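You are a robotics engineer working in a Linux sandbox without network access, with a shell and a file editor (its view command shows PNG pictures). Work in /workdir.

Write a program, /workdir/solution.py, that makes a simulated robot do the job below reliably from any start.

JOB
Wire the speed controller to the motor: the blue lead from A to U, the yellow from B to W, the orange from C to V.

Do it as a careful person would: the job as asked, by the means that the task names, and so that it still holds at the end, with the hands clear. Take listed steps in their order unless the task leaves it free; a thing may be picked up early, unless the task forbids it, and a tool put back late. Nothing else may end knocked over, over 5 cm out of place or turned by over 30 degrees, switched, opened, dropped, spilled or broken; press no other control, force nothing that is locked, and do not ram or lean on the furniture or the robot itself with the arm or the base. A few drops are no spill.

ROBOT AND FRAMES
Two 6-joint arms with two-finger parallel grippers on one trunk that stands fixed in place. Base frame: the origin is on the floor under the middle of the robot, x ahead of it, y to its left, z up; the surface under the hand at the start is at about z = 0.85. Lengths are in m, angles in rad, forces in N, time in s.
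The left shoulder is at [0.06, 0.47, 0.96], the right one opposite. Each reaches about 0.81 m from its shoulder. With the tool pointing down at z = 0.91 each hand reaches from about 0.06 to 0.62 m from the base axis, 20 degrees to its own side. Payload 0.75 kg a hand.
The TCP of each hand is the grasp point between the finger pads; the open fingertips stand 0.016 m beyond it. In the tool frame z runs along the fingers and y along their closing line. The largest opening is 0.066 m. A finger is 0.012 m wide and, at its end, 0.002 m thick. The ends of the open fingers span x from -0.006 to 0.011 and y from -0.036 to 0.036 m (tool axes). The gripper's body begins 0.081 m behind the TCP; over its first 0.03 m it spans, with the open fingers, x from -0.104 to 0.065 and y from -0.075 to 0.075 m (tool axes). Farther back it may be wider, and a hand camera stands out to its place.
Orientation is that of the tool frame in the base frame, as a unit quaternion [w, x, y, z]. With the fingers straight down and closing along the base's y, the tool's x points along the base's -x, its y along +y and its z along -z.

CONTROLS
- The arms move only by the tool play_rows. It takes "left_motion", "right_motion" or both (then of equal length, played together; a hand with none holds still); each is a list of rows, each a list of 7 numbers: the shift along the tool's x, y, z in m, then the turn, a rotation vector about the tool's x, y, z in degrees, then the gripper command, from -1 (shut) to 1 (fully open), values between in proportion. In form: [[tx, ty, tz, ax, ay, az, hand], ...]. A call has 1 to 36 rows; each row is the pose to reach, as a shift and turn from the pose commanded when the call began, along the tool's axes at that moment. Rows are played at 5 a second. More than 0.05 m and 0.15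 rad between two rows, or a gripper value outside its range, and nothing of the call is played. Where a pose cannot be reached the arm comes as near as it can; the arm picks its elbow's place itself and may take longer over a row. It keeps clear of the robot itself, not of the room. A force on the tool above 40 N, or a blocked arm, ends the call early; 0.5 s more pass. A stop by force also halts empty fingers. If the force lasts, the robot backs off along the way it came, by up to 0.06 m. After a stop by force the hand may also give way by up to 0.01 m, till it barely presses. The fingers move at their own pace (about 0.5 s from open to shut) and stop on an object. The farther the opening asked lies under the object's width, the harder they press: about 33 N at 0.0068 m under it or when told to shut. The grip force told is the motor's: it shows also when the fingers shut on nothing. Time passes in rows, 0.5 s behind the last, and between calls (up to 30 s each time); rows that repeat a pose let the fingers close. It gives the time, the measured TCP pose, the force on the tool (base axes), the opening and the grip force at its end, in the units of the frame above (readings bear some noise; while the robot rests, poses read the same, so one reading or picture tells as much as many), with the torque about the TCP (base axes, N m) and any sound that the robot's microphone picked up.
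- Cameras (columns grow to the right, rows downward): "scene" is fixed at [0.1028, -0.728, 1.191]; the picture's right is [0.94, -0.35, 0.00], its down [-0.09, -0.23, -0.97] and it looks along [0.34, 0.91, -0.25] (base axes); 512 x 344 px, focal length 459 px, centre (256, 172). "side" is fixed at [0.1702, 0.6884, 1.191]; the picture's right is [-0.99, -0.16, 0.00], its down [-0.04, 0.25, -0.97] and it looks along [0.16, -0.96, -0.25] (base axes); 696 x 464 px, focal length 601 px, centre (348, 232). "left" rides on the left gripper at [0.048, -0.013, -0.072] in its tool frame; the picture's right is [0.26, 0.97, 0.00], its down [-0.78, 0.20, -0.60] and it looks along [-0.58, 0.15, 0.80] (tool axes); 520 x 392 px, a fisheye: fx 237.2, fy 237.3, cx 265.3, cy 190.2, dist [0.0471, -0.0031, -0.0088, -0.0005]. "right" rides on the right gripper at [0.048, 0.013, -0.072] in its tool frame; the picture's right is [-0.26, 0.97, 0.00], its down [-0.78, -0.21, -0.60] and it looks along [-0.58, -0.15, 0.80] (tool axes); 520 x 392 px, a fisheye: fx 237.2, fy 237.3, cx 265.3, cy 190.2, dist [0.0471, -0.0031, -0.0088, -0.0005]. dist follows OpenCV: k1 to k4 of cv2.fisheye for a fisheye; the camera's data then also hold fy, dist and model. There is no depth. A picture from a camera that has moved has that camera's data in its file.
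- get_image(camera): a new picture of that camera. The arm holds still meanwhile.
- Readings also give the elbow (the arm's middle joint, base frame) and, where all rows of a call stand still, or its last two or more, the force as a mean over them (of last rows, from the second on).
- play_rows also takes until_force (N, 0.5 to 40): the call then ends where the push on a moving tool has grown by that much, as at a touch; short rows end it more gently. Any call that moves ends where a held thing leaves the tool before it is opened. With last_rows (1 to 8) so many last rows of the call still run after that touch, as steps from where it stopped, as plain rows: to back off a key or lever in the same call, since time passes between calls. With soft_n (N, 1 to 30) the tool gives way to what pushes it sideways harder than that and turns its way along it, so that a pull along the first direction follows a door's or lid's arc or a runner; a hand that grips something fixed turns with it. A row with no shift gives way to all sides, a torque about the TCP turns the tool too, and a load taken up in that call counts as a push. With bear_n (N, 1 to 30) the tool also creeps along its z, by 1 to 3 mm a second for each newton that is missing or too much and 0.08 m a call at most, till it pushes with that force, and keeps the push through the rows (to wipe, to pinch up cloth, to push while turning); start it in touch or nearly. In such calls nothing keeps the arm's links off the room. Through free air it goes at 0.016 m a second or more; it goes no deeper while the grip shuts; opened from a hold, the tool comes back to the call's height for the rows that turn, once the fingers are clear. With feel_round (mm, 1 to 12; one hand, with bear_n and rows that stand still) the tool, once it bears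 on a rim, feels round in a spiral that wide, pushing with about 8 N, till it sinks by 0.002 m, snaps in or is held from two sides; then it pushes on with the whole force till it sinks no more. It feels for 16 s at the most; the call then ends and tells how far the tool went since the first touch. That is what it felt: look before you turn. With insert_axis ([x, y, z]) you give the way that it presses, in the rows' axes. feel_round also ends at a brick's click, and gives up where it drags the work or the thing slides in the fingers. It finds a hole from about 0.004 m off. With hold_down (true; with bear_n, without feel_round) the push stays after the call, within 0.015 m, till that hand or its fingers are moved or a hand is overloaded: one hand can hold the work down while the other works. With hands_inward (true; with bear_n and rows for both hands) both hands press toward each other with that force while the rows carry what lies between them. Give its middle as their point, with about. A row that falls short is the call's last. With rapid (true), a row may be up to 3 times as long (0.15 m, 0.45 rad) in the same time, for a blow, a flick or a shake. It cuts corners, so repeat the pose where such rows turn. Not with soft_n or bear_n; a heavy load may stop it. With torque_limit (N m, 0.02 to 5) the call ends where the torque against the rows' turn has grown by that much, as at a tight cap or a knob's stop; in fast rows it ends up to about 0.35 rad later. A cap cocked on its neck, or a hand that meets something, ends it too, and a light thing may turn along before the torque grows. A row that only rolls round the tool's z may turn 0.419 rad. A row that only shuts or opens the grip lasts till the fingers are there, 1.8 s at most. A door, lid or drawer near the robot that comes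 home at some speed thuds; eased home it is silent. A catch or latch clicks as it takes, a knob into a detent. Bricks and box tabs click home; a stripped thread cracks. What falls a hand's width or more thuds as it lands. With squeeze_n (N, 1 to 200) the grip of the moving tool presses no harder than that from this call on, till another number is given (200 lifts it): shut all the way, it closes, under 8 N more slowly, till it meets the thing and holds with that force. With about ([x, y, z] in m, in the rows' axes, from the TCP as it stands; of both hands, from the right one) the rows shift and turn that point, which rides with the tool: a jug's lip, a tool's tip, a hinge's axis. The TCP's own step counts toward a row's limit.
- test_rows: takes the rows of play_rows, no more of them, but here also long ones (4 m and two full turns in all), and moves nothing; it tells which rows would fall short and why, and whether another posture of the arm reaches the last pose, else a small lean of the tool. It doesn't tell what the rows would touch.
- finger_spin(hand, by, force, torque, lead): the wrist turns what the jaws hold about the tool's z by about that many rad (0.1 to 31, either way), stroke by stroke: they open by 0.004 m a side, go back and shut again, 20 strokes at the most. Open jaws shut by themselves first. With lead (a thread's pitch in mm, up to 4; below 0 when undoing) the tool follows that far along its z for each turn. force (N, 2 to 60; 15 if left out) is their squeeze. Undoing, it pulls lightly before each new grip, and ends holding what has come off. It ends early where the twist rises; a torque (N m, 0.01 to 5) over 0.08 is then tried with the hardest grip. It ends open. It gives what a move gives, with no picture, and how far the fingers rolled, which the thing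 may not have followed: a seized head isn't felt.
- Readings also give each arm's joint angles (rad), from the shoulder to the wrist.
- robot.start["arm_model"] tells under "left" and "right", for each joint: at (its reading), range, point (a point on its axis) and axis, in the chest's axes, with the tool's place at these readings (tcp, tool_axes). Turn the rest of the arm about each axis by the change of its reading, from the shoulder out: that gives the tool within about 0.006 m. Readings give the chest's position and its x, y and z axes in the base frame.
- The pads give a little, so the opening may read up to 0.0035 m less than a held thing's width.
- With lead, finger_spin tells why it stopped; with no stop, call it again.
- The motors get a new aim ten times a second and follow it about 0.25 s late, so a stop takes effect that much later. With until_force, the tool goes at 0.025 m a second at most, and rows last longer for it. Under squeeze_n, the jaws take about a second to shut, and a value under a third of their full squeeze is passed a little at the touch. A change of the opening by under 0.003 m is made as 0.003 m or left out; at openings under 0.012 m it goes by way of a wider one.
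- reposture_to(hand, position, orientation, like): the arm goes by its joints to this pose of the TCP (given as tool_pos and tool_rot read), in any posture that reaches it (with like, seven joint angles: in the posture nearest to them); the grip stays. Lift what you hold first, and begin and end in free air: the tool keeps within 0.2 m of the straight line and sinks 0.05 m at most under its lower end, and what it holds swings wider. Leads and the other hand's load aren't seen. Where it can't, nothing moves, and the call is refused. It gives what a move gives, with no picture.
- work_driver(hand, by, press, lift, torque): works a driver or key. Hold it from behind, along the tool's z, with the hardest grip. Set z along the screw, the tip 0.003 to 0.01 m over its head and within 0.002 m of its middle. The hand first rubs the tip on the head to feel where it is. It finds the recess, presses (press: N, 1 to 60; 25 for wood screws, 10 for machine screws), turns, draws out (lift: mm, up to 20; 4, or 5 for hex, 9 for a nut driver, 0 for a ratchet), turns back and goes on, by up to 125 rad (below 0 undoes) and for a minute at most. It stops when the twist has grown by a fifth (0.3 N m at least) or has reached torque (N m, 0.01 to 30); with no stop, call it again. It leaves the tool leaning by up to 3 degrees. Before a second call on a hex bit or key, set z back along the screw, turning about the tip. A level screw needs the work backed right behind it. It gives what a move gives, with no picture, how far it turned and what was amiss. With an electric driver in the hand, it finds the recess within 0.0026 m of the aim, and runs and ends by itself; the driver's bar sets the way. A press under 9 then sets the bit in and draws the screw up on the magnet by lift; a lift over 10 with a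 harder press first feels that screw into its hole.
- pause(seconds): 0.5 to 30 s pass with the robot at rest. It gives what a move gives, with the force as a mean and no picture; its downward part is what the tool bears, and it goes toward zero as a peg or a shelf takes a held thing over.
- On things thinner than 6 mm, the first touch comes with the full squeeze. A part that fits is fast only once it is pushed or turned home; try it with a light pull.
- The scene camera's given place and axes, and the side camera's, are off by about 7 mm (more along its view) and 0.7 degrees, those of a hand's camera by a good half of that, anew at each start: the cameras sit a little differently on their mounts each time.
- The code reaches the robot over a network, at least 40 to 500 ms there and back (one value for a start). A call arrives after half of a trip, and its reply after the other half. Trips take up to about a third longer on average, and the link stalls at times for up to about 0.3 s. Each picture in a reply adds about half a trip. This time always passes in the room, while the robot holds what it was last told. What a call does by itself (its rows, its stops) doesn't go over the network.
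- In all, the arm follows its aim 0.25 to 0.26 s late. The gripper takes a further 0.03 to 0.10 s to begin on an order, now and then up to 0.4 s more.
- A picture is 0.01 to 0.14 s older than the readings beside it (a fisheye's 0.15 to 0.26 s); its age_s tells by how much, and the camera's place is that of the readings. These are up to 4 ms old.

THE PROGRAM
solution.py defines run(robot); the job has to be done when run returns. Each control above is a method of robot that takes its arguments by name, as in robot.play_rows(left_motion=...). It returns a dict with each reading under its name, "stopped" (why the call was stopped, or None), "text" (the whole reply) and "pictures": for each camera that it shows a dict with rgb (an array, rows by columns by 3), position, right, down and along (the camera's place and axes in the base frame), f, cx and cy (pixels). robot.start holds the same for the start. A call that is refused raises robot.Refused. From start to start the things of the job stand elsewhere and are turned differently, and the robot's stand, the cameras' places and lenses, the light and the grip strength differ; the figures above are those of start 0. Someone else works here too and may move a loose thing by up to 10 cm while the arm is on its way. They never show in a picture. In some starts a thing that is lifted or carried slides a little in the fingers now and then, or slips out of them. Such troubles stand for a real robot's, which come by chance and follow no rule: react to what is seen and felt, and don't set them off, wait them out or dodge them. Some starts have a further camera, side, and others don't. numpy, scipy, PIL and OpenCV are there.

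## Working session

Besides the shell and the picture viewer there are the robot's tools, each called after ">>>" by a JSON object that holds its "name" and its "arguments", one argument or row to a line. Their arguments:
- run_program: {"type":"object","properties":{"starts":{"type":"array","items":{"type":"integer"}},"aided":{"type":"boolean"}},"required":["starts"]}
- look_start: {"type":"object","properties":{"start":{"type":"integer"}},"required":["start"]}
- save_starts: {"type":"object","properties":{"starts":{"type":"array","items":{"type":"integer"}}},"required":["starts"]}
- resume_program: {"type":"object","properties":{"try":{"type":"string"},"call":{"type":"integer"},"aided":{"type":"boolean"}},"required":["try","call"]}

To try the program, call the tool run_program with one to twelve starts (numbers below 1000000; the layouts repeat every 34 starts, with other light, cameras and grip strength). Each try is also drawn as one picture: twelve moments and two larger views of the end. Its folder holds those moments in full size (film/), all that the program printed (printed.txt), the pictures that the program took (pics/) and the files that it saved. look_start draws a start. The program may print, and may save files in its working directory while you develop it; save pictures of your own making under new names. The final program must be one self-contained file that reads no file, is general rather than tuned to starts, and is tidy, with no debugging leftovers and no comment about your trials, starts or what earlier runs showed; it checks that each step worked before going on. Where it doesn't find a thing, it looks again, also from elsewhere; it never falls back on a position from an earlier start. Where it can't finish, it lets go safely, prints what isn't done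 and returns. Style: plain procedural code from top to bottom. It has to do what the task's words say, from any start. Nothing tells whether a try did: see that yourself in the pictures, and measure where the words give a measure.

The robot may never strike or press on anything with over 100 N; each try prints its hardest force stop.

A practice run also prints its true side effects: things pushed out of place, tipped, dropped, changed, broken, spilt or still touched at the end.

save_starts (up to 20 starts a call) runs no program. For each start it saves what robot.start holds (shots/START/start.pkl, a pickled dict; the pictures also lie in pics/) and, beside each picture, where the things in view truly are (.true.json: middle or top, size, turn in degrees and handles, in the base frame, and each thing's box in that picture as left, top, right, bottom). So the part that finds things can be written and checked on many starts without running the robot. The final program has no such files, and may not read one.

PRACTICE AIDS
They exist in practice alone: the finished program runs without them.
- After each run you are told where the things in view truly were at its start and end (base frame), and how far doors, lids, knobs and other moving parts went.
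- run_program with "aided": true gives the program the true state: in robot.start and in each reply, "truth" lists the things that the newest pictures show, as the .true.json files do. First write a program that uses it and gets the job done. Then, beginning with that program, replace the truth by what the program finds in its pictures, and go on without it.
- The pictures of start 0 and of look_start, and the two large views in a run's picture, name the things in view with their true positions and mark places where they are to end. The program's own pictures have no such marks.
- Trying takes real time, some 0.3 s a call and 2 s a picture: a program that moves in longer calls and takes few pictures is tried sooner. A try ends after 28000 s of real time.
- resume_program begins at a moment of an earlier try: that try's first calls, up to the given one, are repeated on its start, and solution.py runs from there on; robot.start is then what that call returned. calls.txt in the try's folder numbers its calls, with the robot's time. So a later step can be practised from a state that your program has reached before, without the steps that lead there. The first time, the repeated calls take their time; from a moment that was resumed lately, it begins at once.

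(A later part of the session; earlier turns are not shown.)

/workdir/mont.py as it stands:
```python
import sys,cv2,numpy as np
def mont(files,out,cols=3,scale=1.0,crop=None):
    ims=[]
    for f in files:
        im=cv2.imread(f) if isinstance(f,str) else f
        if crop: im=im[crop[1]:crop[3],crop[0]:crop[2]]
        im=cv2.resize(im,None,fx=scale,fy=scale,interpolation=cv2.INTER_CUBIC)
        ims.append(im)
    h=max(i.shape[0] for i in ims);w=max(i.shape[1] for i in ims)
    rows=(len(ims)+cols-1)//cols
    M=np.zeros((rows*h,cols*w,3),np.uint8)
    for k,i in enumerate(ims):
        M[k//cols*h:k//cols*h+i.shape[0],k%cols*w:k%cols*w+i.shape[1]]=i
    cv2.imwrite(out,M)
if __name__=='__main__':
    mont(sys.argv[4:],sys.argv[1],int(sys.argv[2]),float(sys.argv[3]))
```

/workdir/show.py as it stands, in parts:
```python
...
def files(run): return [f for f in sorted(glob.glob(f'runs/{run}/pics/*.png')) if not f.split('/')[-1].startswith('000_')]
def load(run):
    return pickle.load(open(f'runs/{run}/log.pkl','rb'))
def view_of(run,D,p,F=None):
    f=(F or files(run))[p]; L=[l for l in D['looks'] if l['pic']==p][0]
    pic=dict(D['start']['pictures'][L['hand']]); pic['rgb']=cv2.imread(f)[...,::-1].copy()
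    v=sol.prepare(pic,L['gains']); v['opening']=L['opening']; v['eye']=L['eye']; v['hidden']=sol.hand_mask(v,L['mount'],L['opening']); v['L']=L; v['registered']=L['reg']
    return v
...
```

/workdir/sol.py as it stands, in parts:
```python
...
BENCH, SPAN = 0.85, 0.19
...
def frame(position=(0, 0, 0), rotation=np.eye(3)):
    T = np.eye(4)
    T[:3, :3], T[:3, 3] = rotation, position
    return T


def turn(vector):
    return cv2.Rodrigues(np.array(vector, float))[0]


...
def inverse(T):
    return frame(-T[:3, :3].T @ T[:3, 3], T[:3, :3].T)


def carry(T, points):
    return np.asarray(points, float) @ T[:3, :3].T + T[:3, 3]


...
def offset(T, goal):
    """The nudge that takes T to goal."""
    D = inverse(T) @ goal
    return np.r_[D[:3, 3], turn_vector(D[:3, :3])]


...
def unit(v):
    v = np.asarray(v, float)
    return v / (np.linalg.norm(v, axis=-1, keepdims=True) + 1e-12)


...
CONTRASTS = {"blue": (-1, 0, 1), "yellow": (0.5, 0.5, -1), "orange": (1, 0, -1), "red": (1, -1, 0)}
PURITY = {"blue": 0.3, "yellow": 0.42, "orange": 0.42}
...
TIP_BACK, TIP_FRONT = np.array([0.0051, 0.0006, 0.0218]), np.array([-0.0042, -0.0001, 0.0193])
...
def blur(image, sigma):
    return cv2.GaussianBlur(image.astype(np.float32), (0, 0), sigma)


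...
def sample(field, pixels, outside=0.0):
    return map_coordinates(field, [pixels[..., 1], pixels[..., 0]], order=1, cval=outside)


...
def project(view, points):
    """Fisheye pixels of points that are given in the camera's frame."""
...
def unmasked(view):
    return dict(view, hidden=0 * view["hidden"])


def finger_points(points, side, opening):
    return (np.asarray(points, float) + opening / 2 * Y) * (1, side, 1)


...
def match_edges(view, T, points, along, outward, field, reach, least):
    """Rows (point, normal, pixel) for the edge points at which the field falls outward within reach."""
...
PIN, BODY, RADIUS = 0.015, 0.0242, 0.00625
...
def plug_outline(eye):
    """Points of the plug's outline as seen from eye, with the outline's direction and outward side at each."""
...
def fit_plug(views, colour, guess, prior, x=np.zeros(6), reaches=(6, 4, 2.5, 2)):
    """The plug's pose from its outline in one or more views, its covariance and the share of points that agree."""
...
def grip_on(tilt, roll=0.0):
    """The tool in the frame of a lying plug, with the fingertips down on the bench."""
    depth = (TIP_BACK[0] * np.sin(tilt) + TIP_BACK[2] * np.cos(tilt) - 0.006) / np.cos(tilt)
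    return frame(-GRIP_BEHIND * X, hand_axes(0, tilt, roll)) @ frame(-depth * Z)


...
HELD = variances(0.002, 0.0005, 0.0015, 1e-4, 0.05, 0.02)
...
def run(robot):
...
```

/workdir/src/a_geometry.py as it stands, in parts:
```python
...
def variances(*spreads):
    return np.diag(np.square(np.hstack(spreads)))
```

View /workdir/v/a.png

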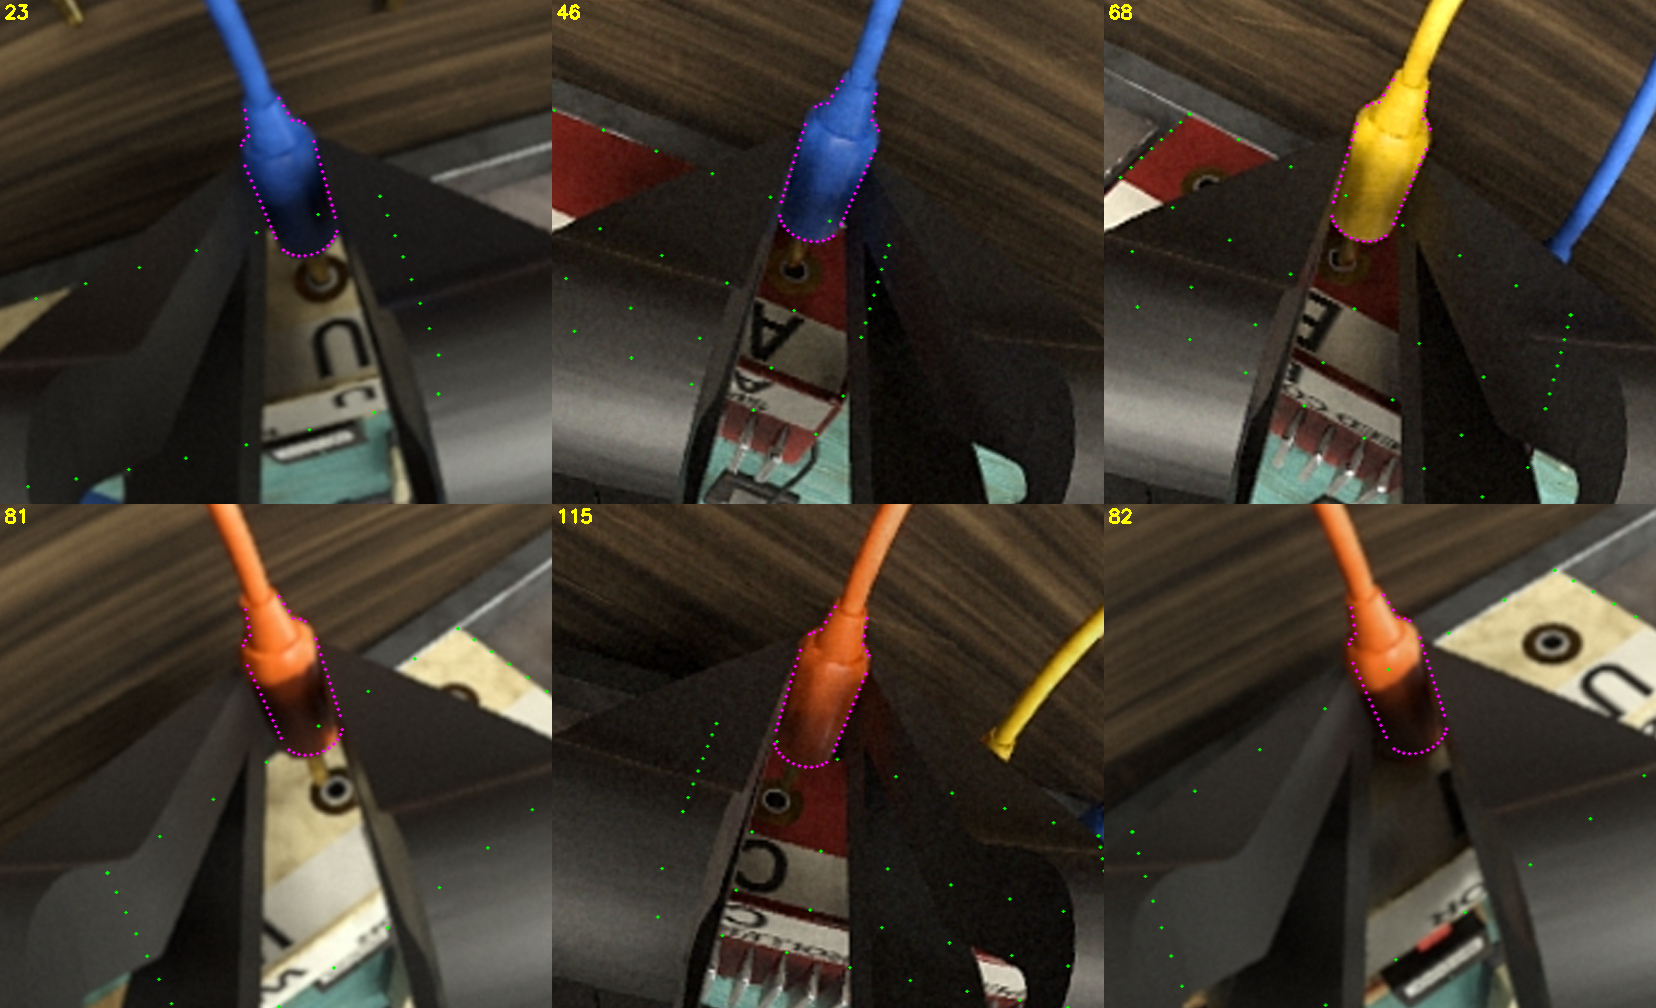

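```bash
cd /workdir && grep -E "SURVEY|pick |lay|seated|covered|NOTHING" runs/012_start0/trace.txt | cut -c1-130; echo; grep -E "SURVEY|pick |lay|seated|covered|NOTHING" runs/012_start7/trace.txt | cut -c1-130
cat > top.py <<'E'
"""top.py RUN k1 k2 ...: bench maps (stand frame) of survey k; x up, y left"""
import sys,numpy as np,cv2,sol,show
from sol import *
from mont import mont
def bench(v,h=0.004,s=0.0012):
    x,y=np.meshgrid(np.arange(0.06,-0.26,-s),np.arange(0.3,-0.3,-s),indexing='ij')
    P=np.stack([x,y,0*x+h],-1); px=project(v,carry(inverse(v['eye'])@v['L']['stand'],P)).astype(np.float32)
    im=cv2.remap(np.clip(v['colour']**0.8*255,0,255),px,None,cv2.INTER_LINEAR); w=cv2.remap(1-v['hidden'],px,None,cv2.INTER_LINEAR)
    return im,w/(np.linalg.norm(carry(v['L']['stand'],P)-v['eye'][:3,3],axis=-1)**30+1e-30)
if __name__=='__main__':
    ims=[]; cols=3
    for a in sys.argv[1:]:
        if 'start' in a: run=a; D=show.load(run); F=show.files(run); continue
        for k in (range(len(D['cells'])) if a=='all' else [int(a)]):
            call,col,idx,cell=D['cells'][k]
            parts=[bench(show.view_of(run,D,D['looks'][i]['pic'],F)) for i in idx]
            best=np.argmax([w for _,w in parts],0); im=np.zeros_like(parts[0][0])
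            for j,(p,_) in enumerate(parts): im[best==j]=p[best==j]
            im=im[...,::-1].astype(np.uint8).copy(); cv2.putText(im,f"{run[4:]} #{k} {col} {''.join(cell['plugged'])}",(4,260),0,0.5,(255,255,255),1); ims.append(im)
    mont(ims,'v/a.png',cols)
E
python3 top.py 012_start0 all
```

```text
[24 p9 35s] SURVEY blue (-79,-116,6 -0d) (-78,-211,7 -0d) stand [454.6  -9.2   5.2]
[24 p9 35s]   pick right (-79,-116,6 -0d) (0.26, 0.0)
[34 p13 49s]   lay (-66,-10,6 34d)
[43 p15 64s] SURVEY blue (-67,-12,7 34d) (-76,-215,7 -30d) stand [454.8  -7.7  12.3]
[43 p15 64s]   pick right (-76,-215,7 -30d) (0.26, 0.0)
[68 p23 118s]    !! play_rows stopped in row 1 (right hand): the force on the tool changed by as much as was asked; the commanded 
[80 p27 149s]    !! play_rows stopped in row 1 (right hand): the force on the tool changed by as much as was asked; the commanded 
[92 p31 186s]    !! play_rows stopped in row 1 (right hand): the force on the tool changed by as much as was asked; the commanded 
[97 p32 196s]     seated False
[102 p34 204s] SURVEY blue (-47,12,6 -6d) (-37,-36,6 7d) stand [466.5 -11.3  64.7]
[102 p34 204s]   pick right (-37,-36,6 7d) (0.26, 0.0)
[116 p39 224s] SURVEY blue (-47,12,6 -6d) (-37,-36,6 7d) stand [465.6 -11.9  60. ]
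[116 p39 224s]   covered (-37,-36,6 7d)
[116 p39 224s]   pick left (-47,12,6 -6d) (0.26, 0.0)
[145 p48 274s]     seated True
[150 p50 282s] SURVEY blue (-45,-37,6 -48d) stand [466.8 -12.6  57.2]
[150 p50 282s]   covered (-45,-37,6 -48d)
[150 p50 282s] NOTHING TO TRY
[154 p52 285s] SURVEY yellow (-60,189,6 -14d) (-83,98,6 -13d) stand [466.1 -12.7  58. ]
[154 p52 285s]   pick left (-83,98,6 -13d) (0.26, 0.0)
[167 p57 302s]   lay (-135,-10,6 -0d)
[176 p59 316s] SURVEY yellow (-105,144,6 20d) (-138,-11,7 -12d) stand [465.9 -12.7  62.2]
[176 p59 316s]   covered (-138,-11,7 -12d)
[176 p59 316s]   pick left (-105,144,6 20d) (0.26, 0.0)
[199 p66 359s]    !! play_rows stopped in row 1 (left hand): the force on the tool changed by as much as was asked; the commanded 
[211 p69 395s]    !! play_rows stopped in row 1 (left hand): the force on the tool changed by as much as was asked; the commanded 
[216 p70 403s]     seated False
[221 p72 411s] SURVEY yellow (-86,119,7 155d) (-122,-25,5 -53d) stand [461.6  -6.2  78.6]
[221 p72 411s]   covered (-86,119,7 155d)
[221 p72 411s]   covered (-122,-25,5 -53d)
[221 p72 411s] NOTHING TO TRY
[225 p74 415s] SURVEY orange (-74,20,7 -6d) (-83,-79,7 -6d) stand [458.2  -5.4  81.8]
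[225 p74 415s]   pick right (-83,-79,7 -6d) (0.26, 0.0)
[252 p82 474s]    !! play_rows stopped in row 1 (right hand): the force on the tool changed by as much as was asked; the commanded
[258 p83 498s]    !! play_rows stopped in row 1 (right hand): the force on the tool changed by as much as was asked; the commanded
[260 p84 503s]    !! play_rows None pop []
[263 p84 508s]     seated False
[268 p86 516s] SURVEY orange (-98,60,8 27d) (-99,-59,7 3d) stand [481.2  -7.8 315.8]
[268 p86 516s]   pick left (-98,60,8 27d) (0.26, 0.0)
[280 p90 536s] SURVEY orange (-95,62,7 26d) (-100,-61,7 2d) stand [482.9  -9.  314.6]
[280 p90 536s]   pick left (-95,62,7 26d) (0.26, 0.0)
[298 p96 562s] SURVEY orange (-89,58,8 18d) (-99,-61,7 1d) stand [483.3  -8.8 314.3]
[298 p96 562s]   pick left (-89,58,8 18d) (0.26, 0.0)
[312 p101 582s] SURVEY orange (-89,58,7 18d) (-99,-61,7 1d) stand [483.5  -9.  315.2]
[312 p101 582s]   pick left (-89,58,7 18d) (0.26, 0.0)
[329 p107 606s] SURVEY orange (-89,58,8 18d) (-99,-59,8 3d) stand [483.3  -8.6 315.2]
[329 p107 606s]   pick left (-89,58,8 18d) (0.26, 0.0)
[357 p116 652s]     seated True

[25 p9 38s] SURVEY blue (-49,-106,7 -3d) (-53,-202,7 -3d) stand [400.1  41.9  22.3]
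[25 p9 38s]   pick right (-49,-106,7 -3d) (0.26, 0.0)
[35 p13 53s]   lay (-66,-9,6 17d)
[44 p15 67s] SURVEY blue (-69,-6,8 30d) (-54,-204,7 -33d) stand [400.4  40.9  21.2]
[44 p15 67s]   pick right (-54,-204,7 -33d) (0.26, 0.0)
[59 p20 93s]     seated False
[64 p22 99s] SURVEY blue (-65,-12,7 -26d) (-53,-47,8 5d) stand [397.1  41.3  14.9]
[64 p22 99s]   pick right (-53,-47,8 5d) (0.26, 0.0)
[79 p27 123s]     seated False
[84 p29 129s] SURVEY blue (-64,-12,7 -26d) (-51,-47,7 7d) stand [397.3  40.2  10.2]
[84 p29 129s]   pick right (-51,-47,7 7d) (0.26, 0.0)
[99 p34 153s]     seated False
[104 p36 159s] SURVEY blue (-63,-11,7 -24d) (-49,-49,8 6d) stand [397.   41.    6.6]
[104 p36 159s]   pick right (-49,-49,8 6d) (0.26, 0.0)
[119 p41 183s]     seated False
[124 p43 190s] SURVEY blue (-62,-10,7 -23d) (-51,-46,8 9d) stand [397.7  41.4   5.5]
[124 p43 190s]   pick right (-51,-46,8 9d) (0.26, 0.0)
[139 p48 214s]     seated False
[144 p50 220s] SURVEY yellow (-52,186,8 -36d) (-111,115,6 -35d) stand [397.9  41.9   3.2]
[144 p50 220s]   pick left (-111,115,6 -35d) (0.26, 0.0)
[154 p54 236s]   lay (-128,-18,6 -17d)
[163 p56 252s] SURVEY yellow (-85,152,8 22d) (-131,-21,8 -26d) stand [400.   40.2   0. ]
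[163 p56 252s]   pick left (-85,152,8 22d) (0.26, 0.0)
[191 p65 305s]     seated True
[195 p67 313s] SURVEY yellow (-134,-31,7 -55d) stand [398.   43.8  -2.2]
[195 p67 313s]   covered (-134,-31,7 -55d)
[195 p67 313s] NOTHING TO TRY
[199 p69 317s] SURVEY orange (-77,26,8 -0d) (-77,-70,8 -3d) stand [397.5  43.7  -1.8]
[199 p69 317s]   covered (-77,-70,8 -3d)
[199 p69 317s]   pick left (-77,26,8 -0d) (0.26, 0.0)
[233 p80 385s]     seated True
[238 p82 393s] SURVEY orange (-78,-84,7 -29d) stand [402.2  41.9 -14.4]
[238 p82 393s]   pick right (-78,-84,7 -29d) (0.26, 0.0)
[263 p90 450s]    !! play_rows stopped in row 1 (right hand): the force on the tool changed by as much as was asked; the commanded
[271 p92 479s]    !! play_rows stopped in row 1 (right hand): the force on the tool changed by as much as was asked; the commanded
[282 p95 513s]     seated False
[287 p97 522s] SURVEY orange (-44,-86,8 -23d) stand [398.1  38.4 -26.5]
[287 p97 522s]   pick right (-44,-86,8 -23d) (0.26, 0.0)
[310 p104 576s]    !! play_rows stopped in row 1 (right hand): the force on the tool changed by as much as was asked; the commande
[316 p105 602s]    !! play_rows stopped in row 1 (right hand): the force on the tool changed by as much as was asked; the commande
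[329 p109 630s]     seated False
[334 p111 639s] SURVEY orange (-1,-83,8 1d) stand [392.1  32.9 -73.7]
[334 p111 639s] NOTHING TO TRY
```

View /workdir/v/a.png

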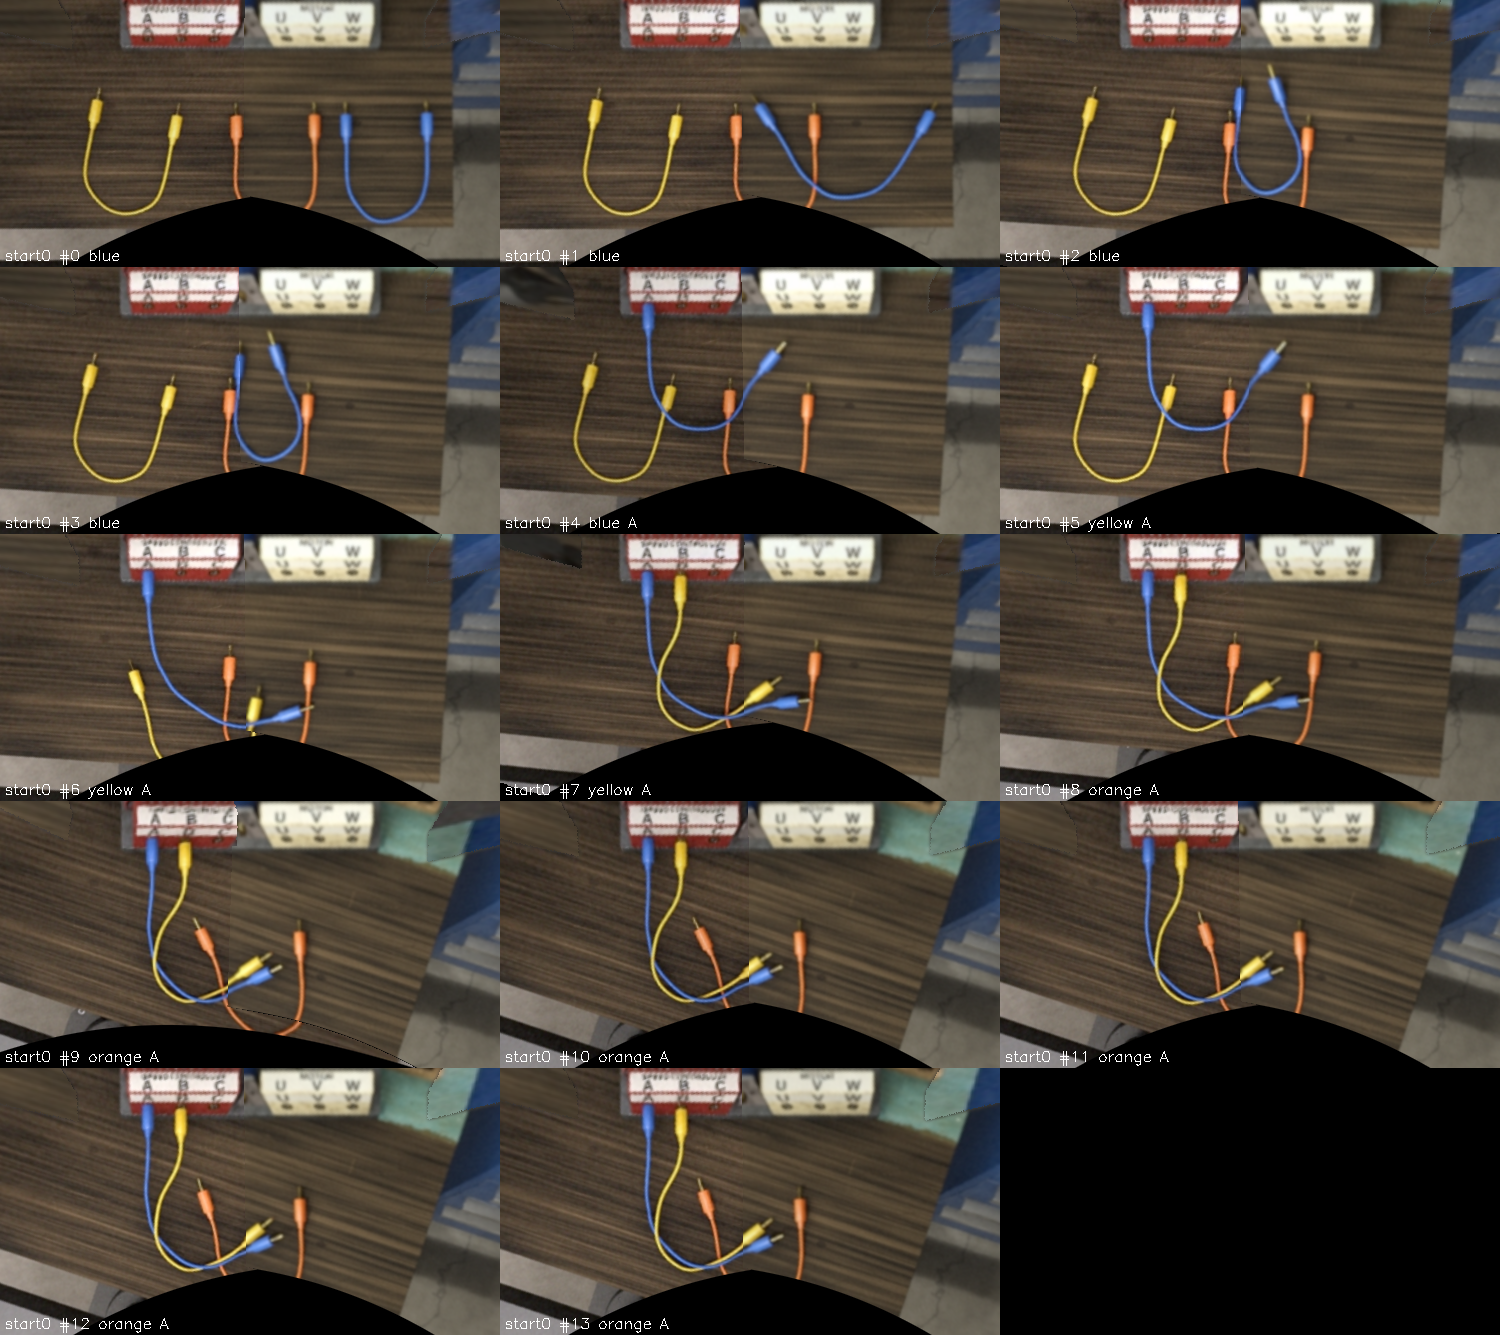

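```bash
cd /workdir && cat > t9.py <<'E'
"""dataset of held-plug views with truth"""
import sys,numpy as np,sol,show,pickle
from sol import *
def true_plug(L,col,near):
    if not L['truth']: return None
    st=[t for t in L['truth'] if t['name']=='motor test stand']; pl=[t for t in L['truth'] if t['name']==col+' plug']
    if not st or not pl: return None
    st=st[0]; t=min(pl,key=lambda t:np.linalg.norm(t['centre']-near))
    S=frame(np.array(st['centre'])*[1,1,0]+[0,0,0.85],turn(np.radians(st['yaw']+90)*Z))@frame(-0.032*X)
    R=turn(np.radians(t['yaw']+90)*Z)@turn(-np.radians(t['tilt']-90)*Y)
    return L['stand']@inverse(S)@frame(np.array(t['centre'])+0.0093*R[:,0],R)
def sequences(run):
    D=show.load(run); F=show.files(run); seqs=[]; last=None
    for L in D['looks']:
        tool=L['eye']@inverse(L['mount'])
        if not L['fits']: continue
        col,pose,share=L['fits'][-1]
        if L['by']=='pick' and L['opening']>0.016: last=L; seq=None; continue
        if L['by']=='pick' and last is not None:
            held=inverse(last['eye']@inverse(L['mount']))@last['fits'][-1][1]
            along=unit(held[:3,0]*(1,0,1)); held=frame(held[:3,3]*(1,0,1),np.array([along,Y,np.cross(along,Y)]).T)
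            seq=dict(run=run,col=col,held=held,views=[],grasp=show.view_of(run,D,last['pic'],F),hand=L['hand']); seqs.append(seq); last=None
            seq['grasp']['true']=true_plug(seq['grasp']['L'],col,pose[:3,3])
        if L['by'] in('pick','look_at_stand') and seqs and seq and L['hand']==seq['hand']:
            v=show.view_of(run,D,L['pic'],F); v['true']=true_plug(L,col,pose[:3,3]); v['tool']=tool; seq['views'].append(v)
    return seqs
if __name__=='__main__':
    np.set_printoptions(linewidth=200,precision=1,suppress=True)
    for run in sys.argv[1:]:
        for s in sequences(run):
            g=s['grasp']; tool=g['eye']@inverse(g['L']['mount'])
            o=f"{run[:3]}/{run[9:]} {s['hand'][0]} {s['col'][0]} p{g['L']['pic']} held0 {s['held'][:3,3]*1000} z@grasp {(g['L']['fits'][-1][1][2,3]-BENCH)*1000:.1f} tip {min(carry(tool,finger_points(TIP_BACK,k,g['opening']))[2] for k in (-1,1))*1000-850:.1f} reg {g['registered']:d} true-held0:"
            for v in s['views'][:4]:
                if v['true'] is not None and v['registered']: o+=f" {offset(s['held'],inverse(v['tool'])@v['true'])[:3]*1000}"
            print(o)
E
python3 t9.py 011_start0 011_start7 012_start0 012_start7
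```

```text
011/0 r b p12 held0 [-13.2  -0.   21. ] z@grasp 6.1 tip 0.4 reg 0 true-held0:
011/0 r b p18 held0 [-13.1  -0.   20.6] z@grasp 6.4 tip 0.3 reg 0 true-held0:
011/0 r b p24 held0 [-13.1  -0.   20.7] z@grasp 6.0 tip 0.2 reg 0 true-held0:
011/0 r b p30 held0 [-13.8  -0.   20.8] z@grasp 5.9 tip 0.1 reg 0 true-held0: [-2.3  0.6 -0.1]
011/0 r b p36 held0 [-12.7  -0.   20.5] z@grasp 5.5 tip -0.4 reg 0 true-held0: [-2.7  0.8 -0.3]
011/0 r b p42 held0 [-13.5  -0.   20.5] z@grasp 5.6 tip -0.5 reg 0 true-held0: [-2.7  0.9 -0.6]
011/0 r b p48 held0 [-13.7   0.   20.5] z@grasp 6.0 tip -0.2 reg 0 true-held0:
011/0 r b p54 held0 [-13.9  -0.   20.6] z@grasp 5.9 tip -0.2 reg 0 true-held0:
011/0 r b p60 held0 [-14.5  -0.   21.2] z@grasp 5.5 tip -0.4 reg 0 true-held0:
011/0 r b p66 held0 [-13.7  -0.   20.9] z@grasp 4.6 tip -1.3 reg 0 true-held0: [-4.  -0.9  2.4]
011/0 l y p72 held0 [-13.9   0.   21.8] z@grasp 4.7 tip -0.2 reg 0 true-held0: [-3.3 -0.6  2.2] [-2.  -0.2  2.8] [-2.2  0.   3.5]
011/0 r o p101 held0 [-12.7  -0.   20.9] z@grasp 5.1 tip -0.4 reg 0 true-held0:
011/0 r o p107 held0 [-14.2   0.   20.8] z@grasp 5.2 tip -0.7 reg 0 true-held0:
011/0 r o p113 held0 [-13.6  -0.   20.6] z@grasp 5.2 tip -0.8 reg 0 true-held0:
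011/7 r b p17 held0 [-13.8  -0.   21. ] z@grasp 4.9 tip -0.9 reg 0 true-held0:
011/7 r b p23 held0 [-14.5  -0.   20.7] z@grasp 5.1 tip -1.1 reg 0 true-held0:
011/7 l b p29 held0 [-13.9   0.   23.3] z@grasp 6.0 tip 0.5 reg 0 true-held0:
011/7 l b p35 held0 [-14.9   0.   23.6] z@grasp 6.0 tip 0.4 reg 0 true-held0:
011/7 l b p42 held0 [-12.2   0.   23. ] z@grasp 6.7 tip 1.2 reg 0 true-held0:
011/7 l b p48 held0 [-14.7   0.   23.6] z@grasp 5.5 tip -0.0 reg 0 true-held0:
011/7 l b p54 held0 [-14.5   0.   23.4] z@grasp 4.8 tip -0.7 reg 0 true-held0: [-2.  -0.2  1. ]
011/7 l b p60 held0 [-13.1   0.   22.7] z@grasp 4.8 tip -1.0 reg 0 true-held0: [-2.1 -1.3  1.7]
011/7 r b p66 held0 [-13.9  -0.   20.5] z@grasp 5.9 tip -0.4 reg 0 true-held0:
011/7 l y p72 held0 [-14.2   0.   21.9] z@grasp 8.3 tip 3.4 reg 1 true-held0: [-0.5  0.2 -2.6]
011/7 l y p78 held0 [-14.4   0.   22.2] z@grasp 7.2 tip 2.4 reg 0 true-held0: [-4.3 -0.5  1.2] [-2.3  0.4  1.1] [-2.5  0.   1.5]
011/7 r o p92 held0 [-12.7  -0.   23.6] z@grasp 4.0 tip 1.0 reg 0 true-held0:
011/7 r o p98 held0 [-14.5   0.   20.3] z@grasp 4.4 tip -2.2 reg 0 true-held0:
011/7 r o p104 held0 [-13.7  -0.   20. ] z@grasp 4.4 tip -2.2 reg 0 true-held0:
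011/7 r o p110 held0 [-13.5  -0.   20. ] z@grasp 3.8 tip -2.8 reg 0 true-held0:
011/7 r o p116 held0 [-13.   -0.   19.6] z@grasp 3.8 tip -3.1 reg 1 true-held0:
011/7 r o p122 held0 [-13.    0.   19.8] z@grasp 3.7 tip -2.9 reg 1 true-held0:
011/7 r o p128 held0 [-13.  -0.  20.] z@grasp 3.4 tip -3.2 reg 1 true-held0:
011/7 r o p134 held0 [-13.3  -0.   20.4] z@grasp 3.4 tip -2.7 reg 0 true-held0:
011/7 r o p140 held0 [-13.9  -0.   20.1] z@grasp 3.6 tip -3.0 reg 0 true-held0: [-0.6 -0.6  1.1]
011/7 r o p147 held0 [-11.8  -0.   22.2] z@grasp 4.5 tip 0.4 reg 1 true-held0:
012/0 r b p12 held0 [-13.2  -0.   21. ] z@grasp 6.1 tip 0.4 reg 0 true-held0:
012/0 r b p18 held0 [-14.7  -0.   21.5] z@grasp 5.5 tip 0.0 reg 0 true-held0: [-2.2  0.1 -0.5] [-0.2 -0.4 -0.4] [-1.  -1.   0.3]
012/0 l b p42 held0 [-12.9   0.   22. ] z@grasp 4.2 tip -0.4 reg 0 true-held0: [-2.1  0.4  1.2] [-2.2 -0.5  2.5] [-1.6 -0.7  2.4]
012/0 l y p56 held0 [-12.7  -0.   23.1] z@grasp 3.2 tip -0.3 reg 1 true-held0: [-4.   1.2  2.1]
012/0 l y p62 held0 [-13.    0.   22.7] z@grasp 4.3 tip 0.4 reg 0 true-held0: [-3.9  0.   3.2] [-2.1 -0.2  3.6] [-3.1  0.1  3. ]
012/0 r o p77 held0 [-13.5  -0.   20.7] z@grasp 6.0 tip 0.1 reg 0 true-held0: [-1.5 -0.5 -0.1] [-1.4 -0.4 -0.2] [-2.8 -1.8  2.7]
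012/0 l o p93 held0 [-13.7   0.   20.8] z@grasp 6.2 tip 0.5 reg 1 true-held0: [-0.6  2.7  3.2]
012/0 l o p111 held0 [-15.6   0.   20.9] z@grasp 6.6 tip 0.2 reg 1 true-held0: [1.  3.6 0.8] [0.2 1.9 1.3] [0.4 1.5 1.9] [-0.4  2.2  3.3]
012/7 r b p12 held0 [-14.5  -0.   20.7] z@grasp 5.6 tip -0.5 reg 0 true-held0:
012/7 r b p18 held0 [-14.  -0.  21.] z@grasp 3.0 tip -2.8 reg 0 true-held0:
012/7 r b p25 held0 [-13.4  -0.   21.4] z@grasp 4.2 tip -1.0 reg 0 true-held0:
012/7 r b p32 held0 [-14.   -0.   21.3] z@grasp 4.3 tip -1.2 reg 0 true-held0:
012/7 r b p39 held0 [-14.2  -0.   21.4] z@grasp 4.0 tip -1.5 reg 1 true-held0:
012/7 r b p46 held0 [-13.1   0.   21.6] z@grasp 3.2 tip -1.7 reg 0 true-held0:
012/7 l y p53 held0 [-13.5  -0.   21.6] z@grasp 8.3 tip 3.2 reg 1 true-held0: [-0.   0.6 -2.5]
012/7 l y p60 held0 [-13.9   0.   21.2] z@grasp 7.5 tip 2.0 reg 0 true-held0: [-2.8  0.5  1.5] [-1.6  0.3  0.9] [-1.7  0.3  2.4]
012/7 l o p73 held0 [-11.9   0.   21.2] z@grasp 6.8 tip 1.6 reg 1 true-held0: [-1.6  0.6  0.5] [-1.4  0.1  1.7] [-1.4 -0.   1.6]
012/7 r o p85 held0 [-13.7  -0.   20.4] z@grasp 5.3 tip -1.0 reg 0 true-held0: [-2.3 -0.   0. ] [-1.6  0.   0.3] [-1.7 -0.6  0. ]
012/7 r o p100 held0 [-12.9  -0.   20.5] z@grasp 4.9 tip -1.1 reg 0 true-held0: [-3.1  0.1  1.6] [-3.4 -0.6  1.3] [-3.  -1.4  1.7] [-2.3 -1.3  1.8]
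```

```bash
cd /workdir && python3 - <<'E'
import json,glob
for s in (0,7,12):
    f=f'shots/{s}/pics/000_scene.true.json'
    for t in json.load(open(f))['things']:
        if any(k in t['name'] for k in ('blue','stand')): print(s,{k:v for k,v in t.items() if k!='box'})
E
cat > t10.py <<'E'
"""free fit of plug dimensions from held views using true pose"""
import sys,numpy as np,sol,show,t9,pickle
from sol import *
np.set_printoptions(linewidth=200,precision=2,suppress=True)
for run in sys.argv[1:]:
    for s in t9.sequences(run):
        for v in s['views']:
            if v['true'] is None or not v['registered']: continue
            pose,_,share=fit_plug([v],s['col'],v['tool']@s['held'],HELD)
            if share<0.8: continue
            cam=inverse(v['eye']); c=lambda p:np.linalg.norm(carry(cam@p,-BODY/2*X))*1000
            px=lambda p,x:project(v,carry(cam@p,x*X))
            print(run[:3],run[9:],s['hand'][0],s['col'][0],v['L']['pic'],'%.2f'%share,v['L']['possible'],'dist est %.1f true %.1f'%(c(pose),c(v['true'])),'px true-est: shoulder',px(v['true'],0)-px(pose,0),'rear',px(v['true'],-BODY)-px(pose,-BODY),'open %.1f'%(v['opening']*1000))
E
python3 t10.py 011_start0 011_start7 012_start0 012_start7
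```

```text
0 {'name': 'blue lead', 'centre': [0.289, -0.179, 0.853], 'corners': [[0.345, -0.226, 0.856], [0.344, -0.13, 0.856], [0.258, -0.151, 0.852], [0.263, -0.212, 0.852]], 'top_z': 0.856}
0 {'name': 'blue plug', 'centre': [0.367, -0.13, 0.856], 'size': [0.012, 0.012, 0.049], 'yaw': -89.0, 'tilt': 90, 'foot_top_z': [0.85, 0.862]}
0 {'name': 'blue plug', 'centre': [0.369, -0.226, 0.856], 'size': [0.012, 0.012, 0.049], 'yaw': -89.0, 'tilt': 90, 'foot_top_z': [0.85, 0.862]}
0 {'name': 'motor test stand', 'centre': [0.487, -0.015, 0.883], 'size': [0.31, 0.066, 0.067], 'yaw': -90.0, 'tilt': 0, 'foot_top_z': [0.85, 0.917]}
7 {'name': 'blue lead', 'centre': [0.266, -0.116, 0.853], 'corners': [[0.323, -0.07, 0.856], [0.237, -0.086, 0.852], [0.238, -0.147, 0.852], [0.319, -0.166, 0.856]], 'top_z': 0.856}
7 {'name': 'blue plug', 'centre': [0.347, -0.071, 0.856], 'size': [0.012, 0.012, 0.049], 'yaw': -92.0, 'tilt': 90, 'foot_top_z': [0.85, 0.862]}
7 {'name': 'blue plug', 'centre': [0.343, -0.167, 0.856], 'size': [0.012, 0.012, 0.049], 'yaw': -92.0, 'tilt': 90, 'foot_top_z': [0.85, 0.862]}
7 {'name': 'motor test stand', 'centre': [0.437, 0.035, 0.883], 'size': [0.31, 0.066, 0.067], 'yaw': -90.0, 'tilt': 0, 'foot_top_z': [0.85, 0.917]}
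12 {'name': 'blue lead', 'centre': [0.341, -0.068, 0.853], 'corners': [[0.402, -0.109, 0.856], [0.39, -0.014, 0.856], [0.307, -0.043, 0.852], [0.318, -0.103, 0.852]], 'top_z': 0.856}
12 {'name': 'blue plug', 'centre': [0.413, -0.011, 0.856], 'size': [0.012, 0.012, 0.049], 'yaw': -83.0, 'tilt': 90, 'foot_top_z': [0.85, 0.862]}
12 {'name': 'blue plug', 'centre': [0.425, -0.106, 0.856], 'size': [0.012, 0.012, 0.049], 'yaw': -83.0, 'tilt': 90, 'foot_top_z': [0.85, 0.862]}
12 {'name': 'motor test stand', 'centre': [0.537, 0.085, 0.883], 'size': [0.31, 0.066, 0.067], 'yaw': -90.0, 'tilt': 0, 'foot_top_z': [0.85, 0.917]}
011 0 r b 31 0.88 32 dist est 100.9 true 99.6 px true-est: shoulder [ 0.47 -2.72] rear [ 1.41 -5.71] open 10.9
011 0 r b 37 0.88 29 dist est 100.0 true 98.6 px true-est: shoulder [ 0.73 -3.72] rear [ 1.62 -6.88] open 10.9
011 0 r b 43 0.90 28 dist est 100.5 true 99.2 px true-est: shoulder [ 0.55 -4.55] rear [ 1.18 -7.72] open 10.9
011 0 r b 67 0.90 25 dist est 100.4 true 96.8 px true-est: shoulder [-2.79 -0.63] rear [-2.76 -3.54] open 10.5
011 0 l y 74 1.00 74 dist est 104.3 true 102.2 px true-est: shoulder [-1.18 -1.01] rear [-0.68 -2.77] open 10.5
011 0 l y 76 1.00 81 dist est 104.0 true 102.8 px true-est: shoulder [-0.95  2.06] rear [0.05 0.6 ] open 10.5
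011 0 l y 77 1.00 84 dist est 103.6 true 102.7 px true-est: shoulder [-0.97  2.13] rear [0.39 0.51] open 10.9
011 0 l y 78 0.98 82 dist est 103.2 true 101.3 px true-est: shoulder [-0.91 -0.22] rear [-0.13 -2.52] open 10.9
011 7 l b 55 1.00 36 dist est 104.5 true 103.1 px true-est: shoulder [-0.36 -1.56] rear [-0.11 -3.23] open 10.7
011 7 l b 61 1.00 41 dist est 103.2 true 101.2 px true-est: shoulder [-2.49 -1.19] rear [-2.62 -3.47] open 10.8
011 7 l y 73 0.98 33 dist est 103.3 true 105.4 px true-est: shoulder [ 0.48 -4.12] rear [ 0.48 -4.72] open 10.7
011 7 l y 80 0.94 80 dist est 102.9 true 100.3 px true-est: shoulder [ 0.37 -3.51] rear [ 1.57 -6.15] open 10.7
011 7 l y 82 0.94 83 dist est 102.7 true 101.9 px true-est: shoulder [ 1.09 -0.67] rear [ 2.44 -1.46] open 10.7
011 7 l y 83 0.94 83 dist est 102.6 true 101.4 px true-est: shoulder [ 0.32 -0.47] rear [ 1.78 -1.6 ] open 10.7
011 7 l y 84 0.92 86 dist est 102.4 true 101.8 px true-est: shoulder [0.95 1.19] rear [ 1.6  -0.49] open 10.7
011 7 l y 85 1.00 84 dist est 101.5 true 101.8 px true-est: shoulder [-0.88  1.26] rear [-0.13 -0.44] open 10.7
012 0 r b 29 0.96 36 dist est 99.6 true 98.8 px true-est: shoulder [0.9  1.61] rear [-2.06 -4.53] open 10.5
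012 0 r b 30 0.85 36 dist est 98.0 true 99.4 px true-est: shoulder [-1.09  1.47] rear [-2.99 -5.26] open 10.5
012 0 r b 31 0.83 33 dist est 97.9 true 99.9 px true-est: shoulder [-0.43  3.72] rear [-2.87 -2.24] open 10.5
012 0 l b 44 1.00 81 dist est 103.8 true 103.1 px true-est: shoulder [ 0.25 -0.67] rear [ 0.51 -1.57] open 10.5
012 0 l b 46 0.98 45 dist est 104.0 true 102.1 px true-est: shoulder [-1.74  0.95] rear [-1.8  -0.24] open 10.5
012 0 l b 47 1.00 52 dist est 104.2 true 102.5 px true-est: shoulder [-2.77  0.98] rear [-2.68  0.96] open 10.9
012 0 l b 48 1.00 51 dist est 103.3 true 102.7 px true-est: shoulder [-1.22  2.02] rear [-1.25  1.95] open 10.9
012 0 l y 57 0.83 29 dist est 103.4 true 102.1 px true-est: shoulder [ 1.83 -0.54] rear [ 2.88 -1.53] open 10.5
012 0 l y 64 1.00 74 dist est 103.9 true 101.1 px true-est: shoulder [ 0.28 -0.43] rear [ 0.43 -2.56] open 10.9
012 0 l y 66 1.00 69 dist est 103.9 true 102.0 px true-est: shoulder [-1.32  2.6 ] rear [-1.43  1.51] open 10.5
012 0 l y 67 0.98 64 dist est 103.6 true 101.7 px true-est: shoulder [-0.41  0.64] rear [-0.99 -1.11] open 10.9
012 0 l y 68 1.00 71 dist est 103.9 true 102.0 px true-est: shoulder [-0.33  1.39] rear [0.02 0.97] open 10.5
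012 0 l y 69 1.00 64 dist est 103.6 true 102.2 px true-est: shoulder [-2.1   2.81] rear [-1.54  1.57] open 10.9
012 0 l y 70 1.00 73 dist est 102.7 true 100.8 px true-est: shoulder [-1.24  0.37] rear [ 0.15 -1.84] open 10.9
012 7 l y 54 1.00 36 dist est 103.0 true 104.9 px true-est: shoulder [ 1.02 -3.59] rear [ 1.16 -3.64] open 10.7
012 7 l y 62 0.96 78 dist est 102.4 true 100.2 px true-est: shoulder [ 1.72 -0.71] rear [ 1.48 -3.31] open 10.7
012 7 l y 64 0.94 83 dist est 102.3 true 101.4 px true-est: shoulder [ 0.69 -0.48] rear [ 1.7  -1.93] open 10.7
012 7 l y 65 0.92 86 dist est 101.3 true 101.1 px true-est: shoulder [0.33 0.67] rear [ 1.22 -1.81] open 10.7
012 7 l o 77 0.96 45 dist est 101.3 true 100.2 px true-est: shoulder [-0.43  0.95] rear [ 0.57 -0.7 ] open 10.7
012 7 l o 78 0.96 42 dist est 100.9 true 100.2 px true-est: shoulder [-0.47  0.57] rear [-0.2  -1.08] open 10.7
012 7 l o 79 1.00 44 dist est 101.5 true 100.2 px true-est: shoulder [0.44 1.91] rear [1.71 0.16] open 10.7
```

```bash
cd /workdir && cat > t11.py <<'E'
import sys,numpy as np,sol,show,t9,pickle,os
from sol import *
np.set_printoptions(linewidth=200,precision=1,suppress=True)
runs='011_start0 011_start7 012_start0 012_start7'.split()
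S=[]
for run in runs:
    for s in t9.sequences(run):
        if any(v['true'] is not None and v['registered'] and v['L']['possible']>33 for v in s['views']):
            for v in s['views']+[s['grasp']]:
                for k in ('blue','yellow','orange','red','pale','rgb'): v.pop(k,None)
            S.append(s)
def evaluate(name,fit,verbose=False):
    E=[]
    for s in S:
        held=s['held']; o=[]
        for v in s['views']:
            pose,share=fit(v,s['col'],v['tool']@held)
            held=inverse(v['tool'])@pose
            if v['true'] is not None and v['registered'] and v['L']['possible']>33:
                to=inverse(v['L']['stand']); t=carry(to@v['true'],PIN*X)
                if t[0]<-0.015 or abs(v['true'][2,0])>0.5: continue
                e=(carry(to@pose,PIN*X)-t)*1000; E.append([*e,share,s['col']=='orange' and s['hand']=='right']); o.append(f"{e} {share:.2f}")
        if verbose and o: print(s['run'],s['hand'][0],s['col'][0],*o[:6])
    E=np.array(E)
    for k in (0,1):
        F=E[E[:,4]==k]; print(f"{name:28s}",'dark ' if k else 'light',len(F),'mean',F[:,:3].mean(0),'sd',F[:,:3].std(0),'max',np.abs(F[:,:3]-F[:,:3].mean(0)).max(0),'share %.2f min %.2f'%(F[:,3].mean(),F[:,3].min()))
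def f0(v,col,g):
    p,_,sh=fit_plug([v],col,g,HELD); return p,sh
orig=sol.match_plug
def make(eps,least,sig=0):
    def match_plug(view, colour, plug, reach):
        T = inverse(view["eye"]) @ plug
        c=view["colour"] if not sig else blur(view["colour"],sig)
        field = c @ np.float32(CONTRASTS[colour])/(c.max(2)+eps)
        rows = match_edges(unmasked(view), T, *plug_outline(inverse(T)[:3, 3]), field, reach, least)
        inside = rows[:, 5:7] - 2.5 * rows[:, 3:5]
        raw=view["colour"] @ np.float32(CONTRASTS[colour])
        return rows[sample(raw, inside) > 0.02 + PURITY[colour] * sample(view["colour"].max(2), inside)]
    return match_plug
if __name__=='__main__':
    evaluate('base',f0)
    for eps in (0.05,0.15,0.4):
        sol.match_plug=make(eps,0.08*0.3/(eps+0.2)); evaluate(f'purity {eps}',f0)
E
time python3 t11.py
```

```text
base                         light 32 mean [ 1.1 -0.2 -2. ] sd [0.9 0.6 0.9] max [2.3 1.5 3. ] share 0.90 min 0.60
base                         dark  16 mean [ 4.3  3.  -2.5] sd [1.5 1.6 1.6] max [4.6 4.1 4.2] share 0.56 min 0.50
purity 0.05                  light 32 mean [-4.9  0.8  1.9] sd [1.6 0.9 3. ] max [2.6 2.1 6.8] share 0.81 min 0.54
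purity 0.05                  dark  16 mean [-2.8  1.7  0.9] sd [1.  0.7 0.7] max [2.1 1.7 1.8] share 0.65 min 0.52
purity 0.15                  light 32 mean [-3.6  0.5  0.9] sd [1.4 0.8 2.2] max [2.5 2.  5.7] share 0.87 min 0.60
purity 0.15                  dark  16 mean [-1.8  1.8  0.7] sd [0.8 0.8 0.7] max [1.7 1.6 1.6] share 0.65 min 0.54
purity 0.4                   light 32 mean [-2.   0.2 -0.3] sd [1.1 0.6 1.6] max [2.3 1.6 4.4] share 0.91 min 0.60
purity 0.4                   dark  16 mean [-0.2  2.   0.4] sd [0.7 0.9 1.1] max [1.6 1.6 2. ] share 0.61 min 0.52
real	0m27.140s
user	0m26.077s
sys	0m0.656s
```

```bash
cd /workdir && cat > t12.py <<'E'
from t11 import *
ref=inverse(grip_on(0.26))
def prior(sz,pitch):
    J=np.eye(6); J[2,4]=-GRIP_BEHIND   # pitch about the grip point
    return J@variances(0.004,0.0004,sz,1e-4,pitch,0.02)@J.T
def fm(sz,pitch):
    def f(v,col,g):
        p,_,sh=fit_plug([v],col,v['tool']@ref,prior(sz,pitch),offset(v['tool']@ref,g)); return p,sh
    return f
if __name__=='__main__':
  for eps in (None,0.4,0.8):
    sol.match_plug=orig if eps is None else make(eps,0.08*0.3/(eps+0.2))
    for sz,pitch in ((0.00015,0.05),(0.00015,0.015)):
        evaluate(f'{eps} {sz} {pitch}',fm(sz,pitch),verbose=(eps==0.4 and pitch==0.05))
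E
time python3 t12.py
```

```text
None 0.00015 0.05            light 32 mean [ 0.9 -0.2 -1.8] sd [0.8 0.6 1.1] max [1.7 1.3 3.2] share 0.89 min 0.56
None 0.00015 0.05            dark  16 mean [ 2.6  2.3 -1.2] sd [0.9 1.2 1.3] max [1.7 2.3 2.4] share 0.54 min 0.48
None 0.00015 0.015           light 32 mean [ 1.1 -0.1 -2.4] sd [1.3 0.6 2.8] max [3.8 1.3 8.4] share 0.86 min 0.58
None 0.00015 0.015           dark  16 mean [ 2.6  2.1 -0.7] sd [0.9 1.2 1.4] max [1.5 2.3 2.9] share 0.55 min 0.50
011_start0 l y [-0.5  0.2 -0.3] 0.98 [-0.6  0.3 -0.6] 0.96 [0.4 0.7 0.4] 0.96
011_start7 l b [ 0.5  1.2 -0.3] 1.00
011_start7 l y [0.2 0.9 2.1] 0.94 [0.4 1.  1.5] 0.94 [-0.3 -0.1  0.8] 0.88 [-0.6  0.9  1.5] 0.96
012_start0 r b [-0.9  0.3 -0.4] 0.77 [-0.1  1.  -1.4] 0.69 [-0.1 -0.  -1.1] 0.83 [ 0.4 -0.1 -2.6] 0.65 [ 0.8  0.3 -2. ] 0.69 [ 0.5 -1.5 -1.5] 0.60
012_start0 l b [ 0.1  0.7 -0.7] 0.98 [-0.6  1.3  0.1] 1.00 [-1.1  0.5  0.7] 1.00
012_start0 l y [-0.5  0.2 -0.1] 0.98 [0.5 0.2 0.5] 1.00 [-0.1  0.2  0.5] 1.00 [-1.2  0.6 -0.4] 0.98 [ 0.6  0.7 -0.3] 0.96
012_start0 r o [ 0.9  0.6 -0. ] 0.73 [ 2.2  3.3 -1.2] 0.71 [ 3.3  3.1 -0.7] 0.75
012_start0 l o [ 0.6 -0.8  0.4] 0.79 [ 1.6 -1.5  0.5] 0.92
012_start7 l y [0.6 0.8 1.8] 0.94 [0.4 0.4 0.9] 0.90
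012_start7 l o [-0.2  0.4  0.8] 0.85 [-0.1  0.2  0.9] 0.88 [-0.5 -0.1  0.4] 0.96
012_start7 r o [ 1.2  0.4 -0. ] 0.58 [1.4 0.8 0.5] 0.60 [ 0.8  1.3 -0.3] 0.54 [ 1.2  1.5 -0. ] 0.67 [0.6 1.2 0.2] 0.54 [ 1.7  2.  -0.3] 0.62
012_start7 r o [ 3.1  2.6 -0.7] 0.71 [1.9 2.1 0. ] 0.50 [1.6 1.  1. ] 0.46 [2.1 1.1 1.1] 0.54 [3.  1.6 0.5] 0.56 [ 2.4  3.2 -2. ] 0.48
0.4 0.00015 0.05             light 32 mean [ 0.2  0.2 -0.4] sd [0.8 0.7 1.7] max [1.9 1.8 4.8] share 0.88 min 0.60
0.4 0.00015 0.05             dark  16 mean [ 1.8  1.8 -0.3] sd [0.8 0.9 1. ] max [1.5 1.5 2.5] share 0.60 min 0.46
0.4 0.00015 0.015            light 32 mean [ 0.7 -0.  -2. ] sd [1.4 0.6 3. ] max [4.  1.4 8.9] share 0.84 min 0.58
0.4 0.00015 0.015            dark  16 mean [ 1.7  1.9 -0.6] sd [0.8 1.1 1.3] max [1.4 2.2 3. ] share 0.59 min 0.46
0.8 0.00015 0.05             light 32 mean [ 0.4  0.1 -0.9] sd [0.8 0.6 1.4] max [1.7 1.6 4.1] share 0.90 min 0.60
0.8 0.00015 0.05             dark  16 mean [ 2.   1.9 -0.5] sd [0.8 1.  1.2] max [1.4 1.9 2.5] share 0.60 min 0.50
0.8 0.00015 0.015            light 32 mean [ 0.8 -0.  -2.1] sd [1.4 0.6 2.9] max [3.9 1.4 8.8] share 0.87 min 0.58
0.8 0.00015 0.015            dark  16 mean [ 2.   2.  -0.6] sd [0.8 1.1 1.4] max [1.5 2.3 3. ] share 0.59 min 0.50
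real	0m34.012s
user	0m33.685s
sys	0m0.571s
```

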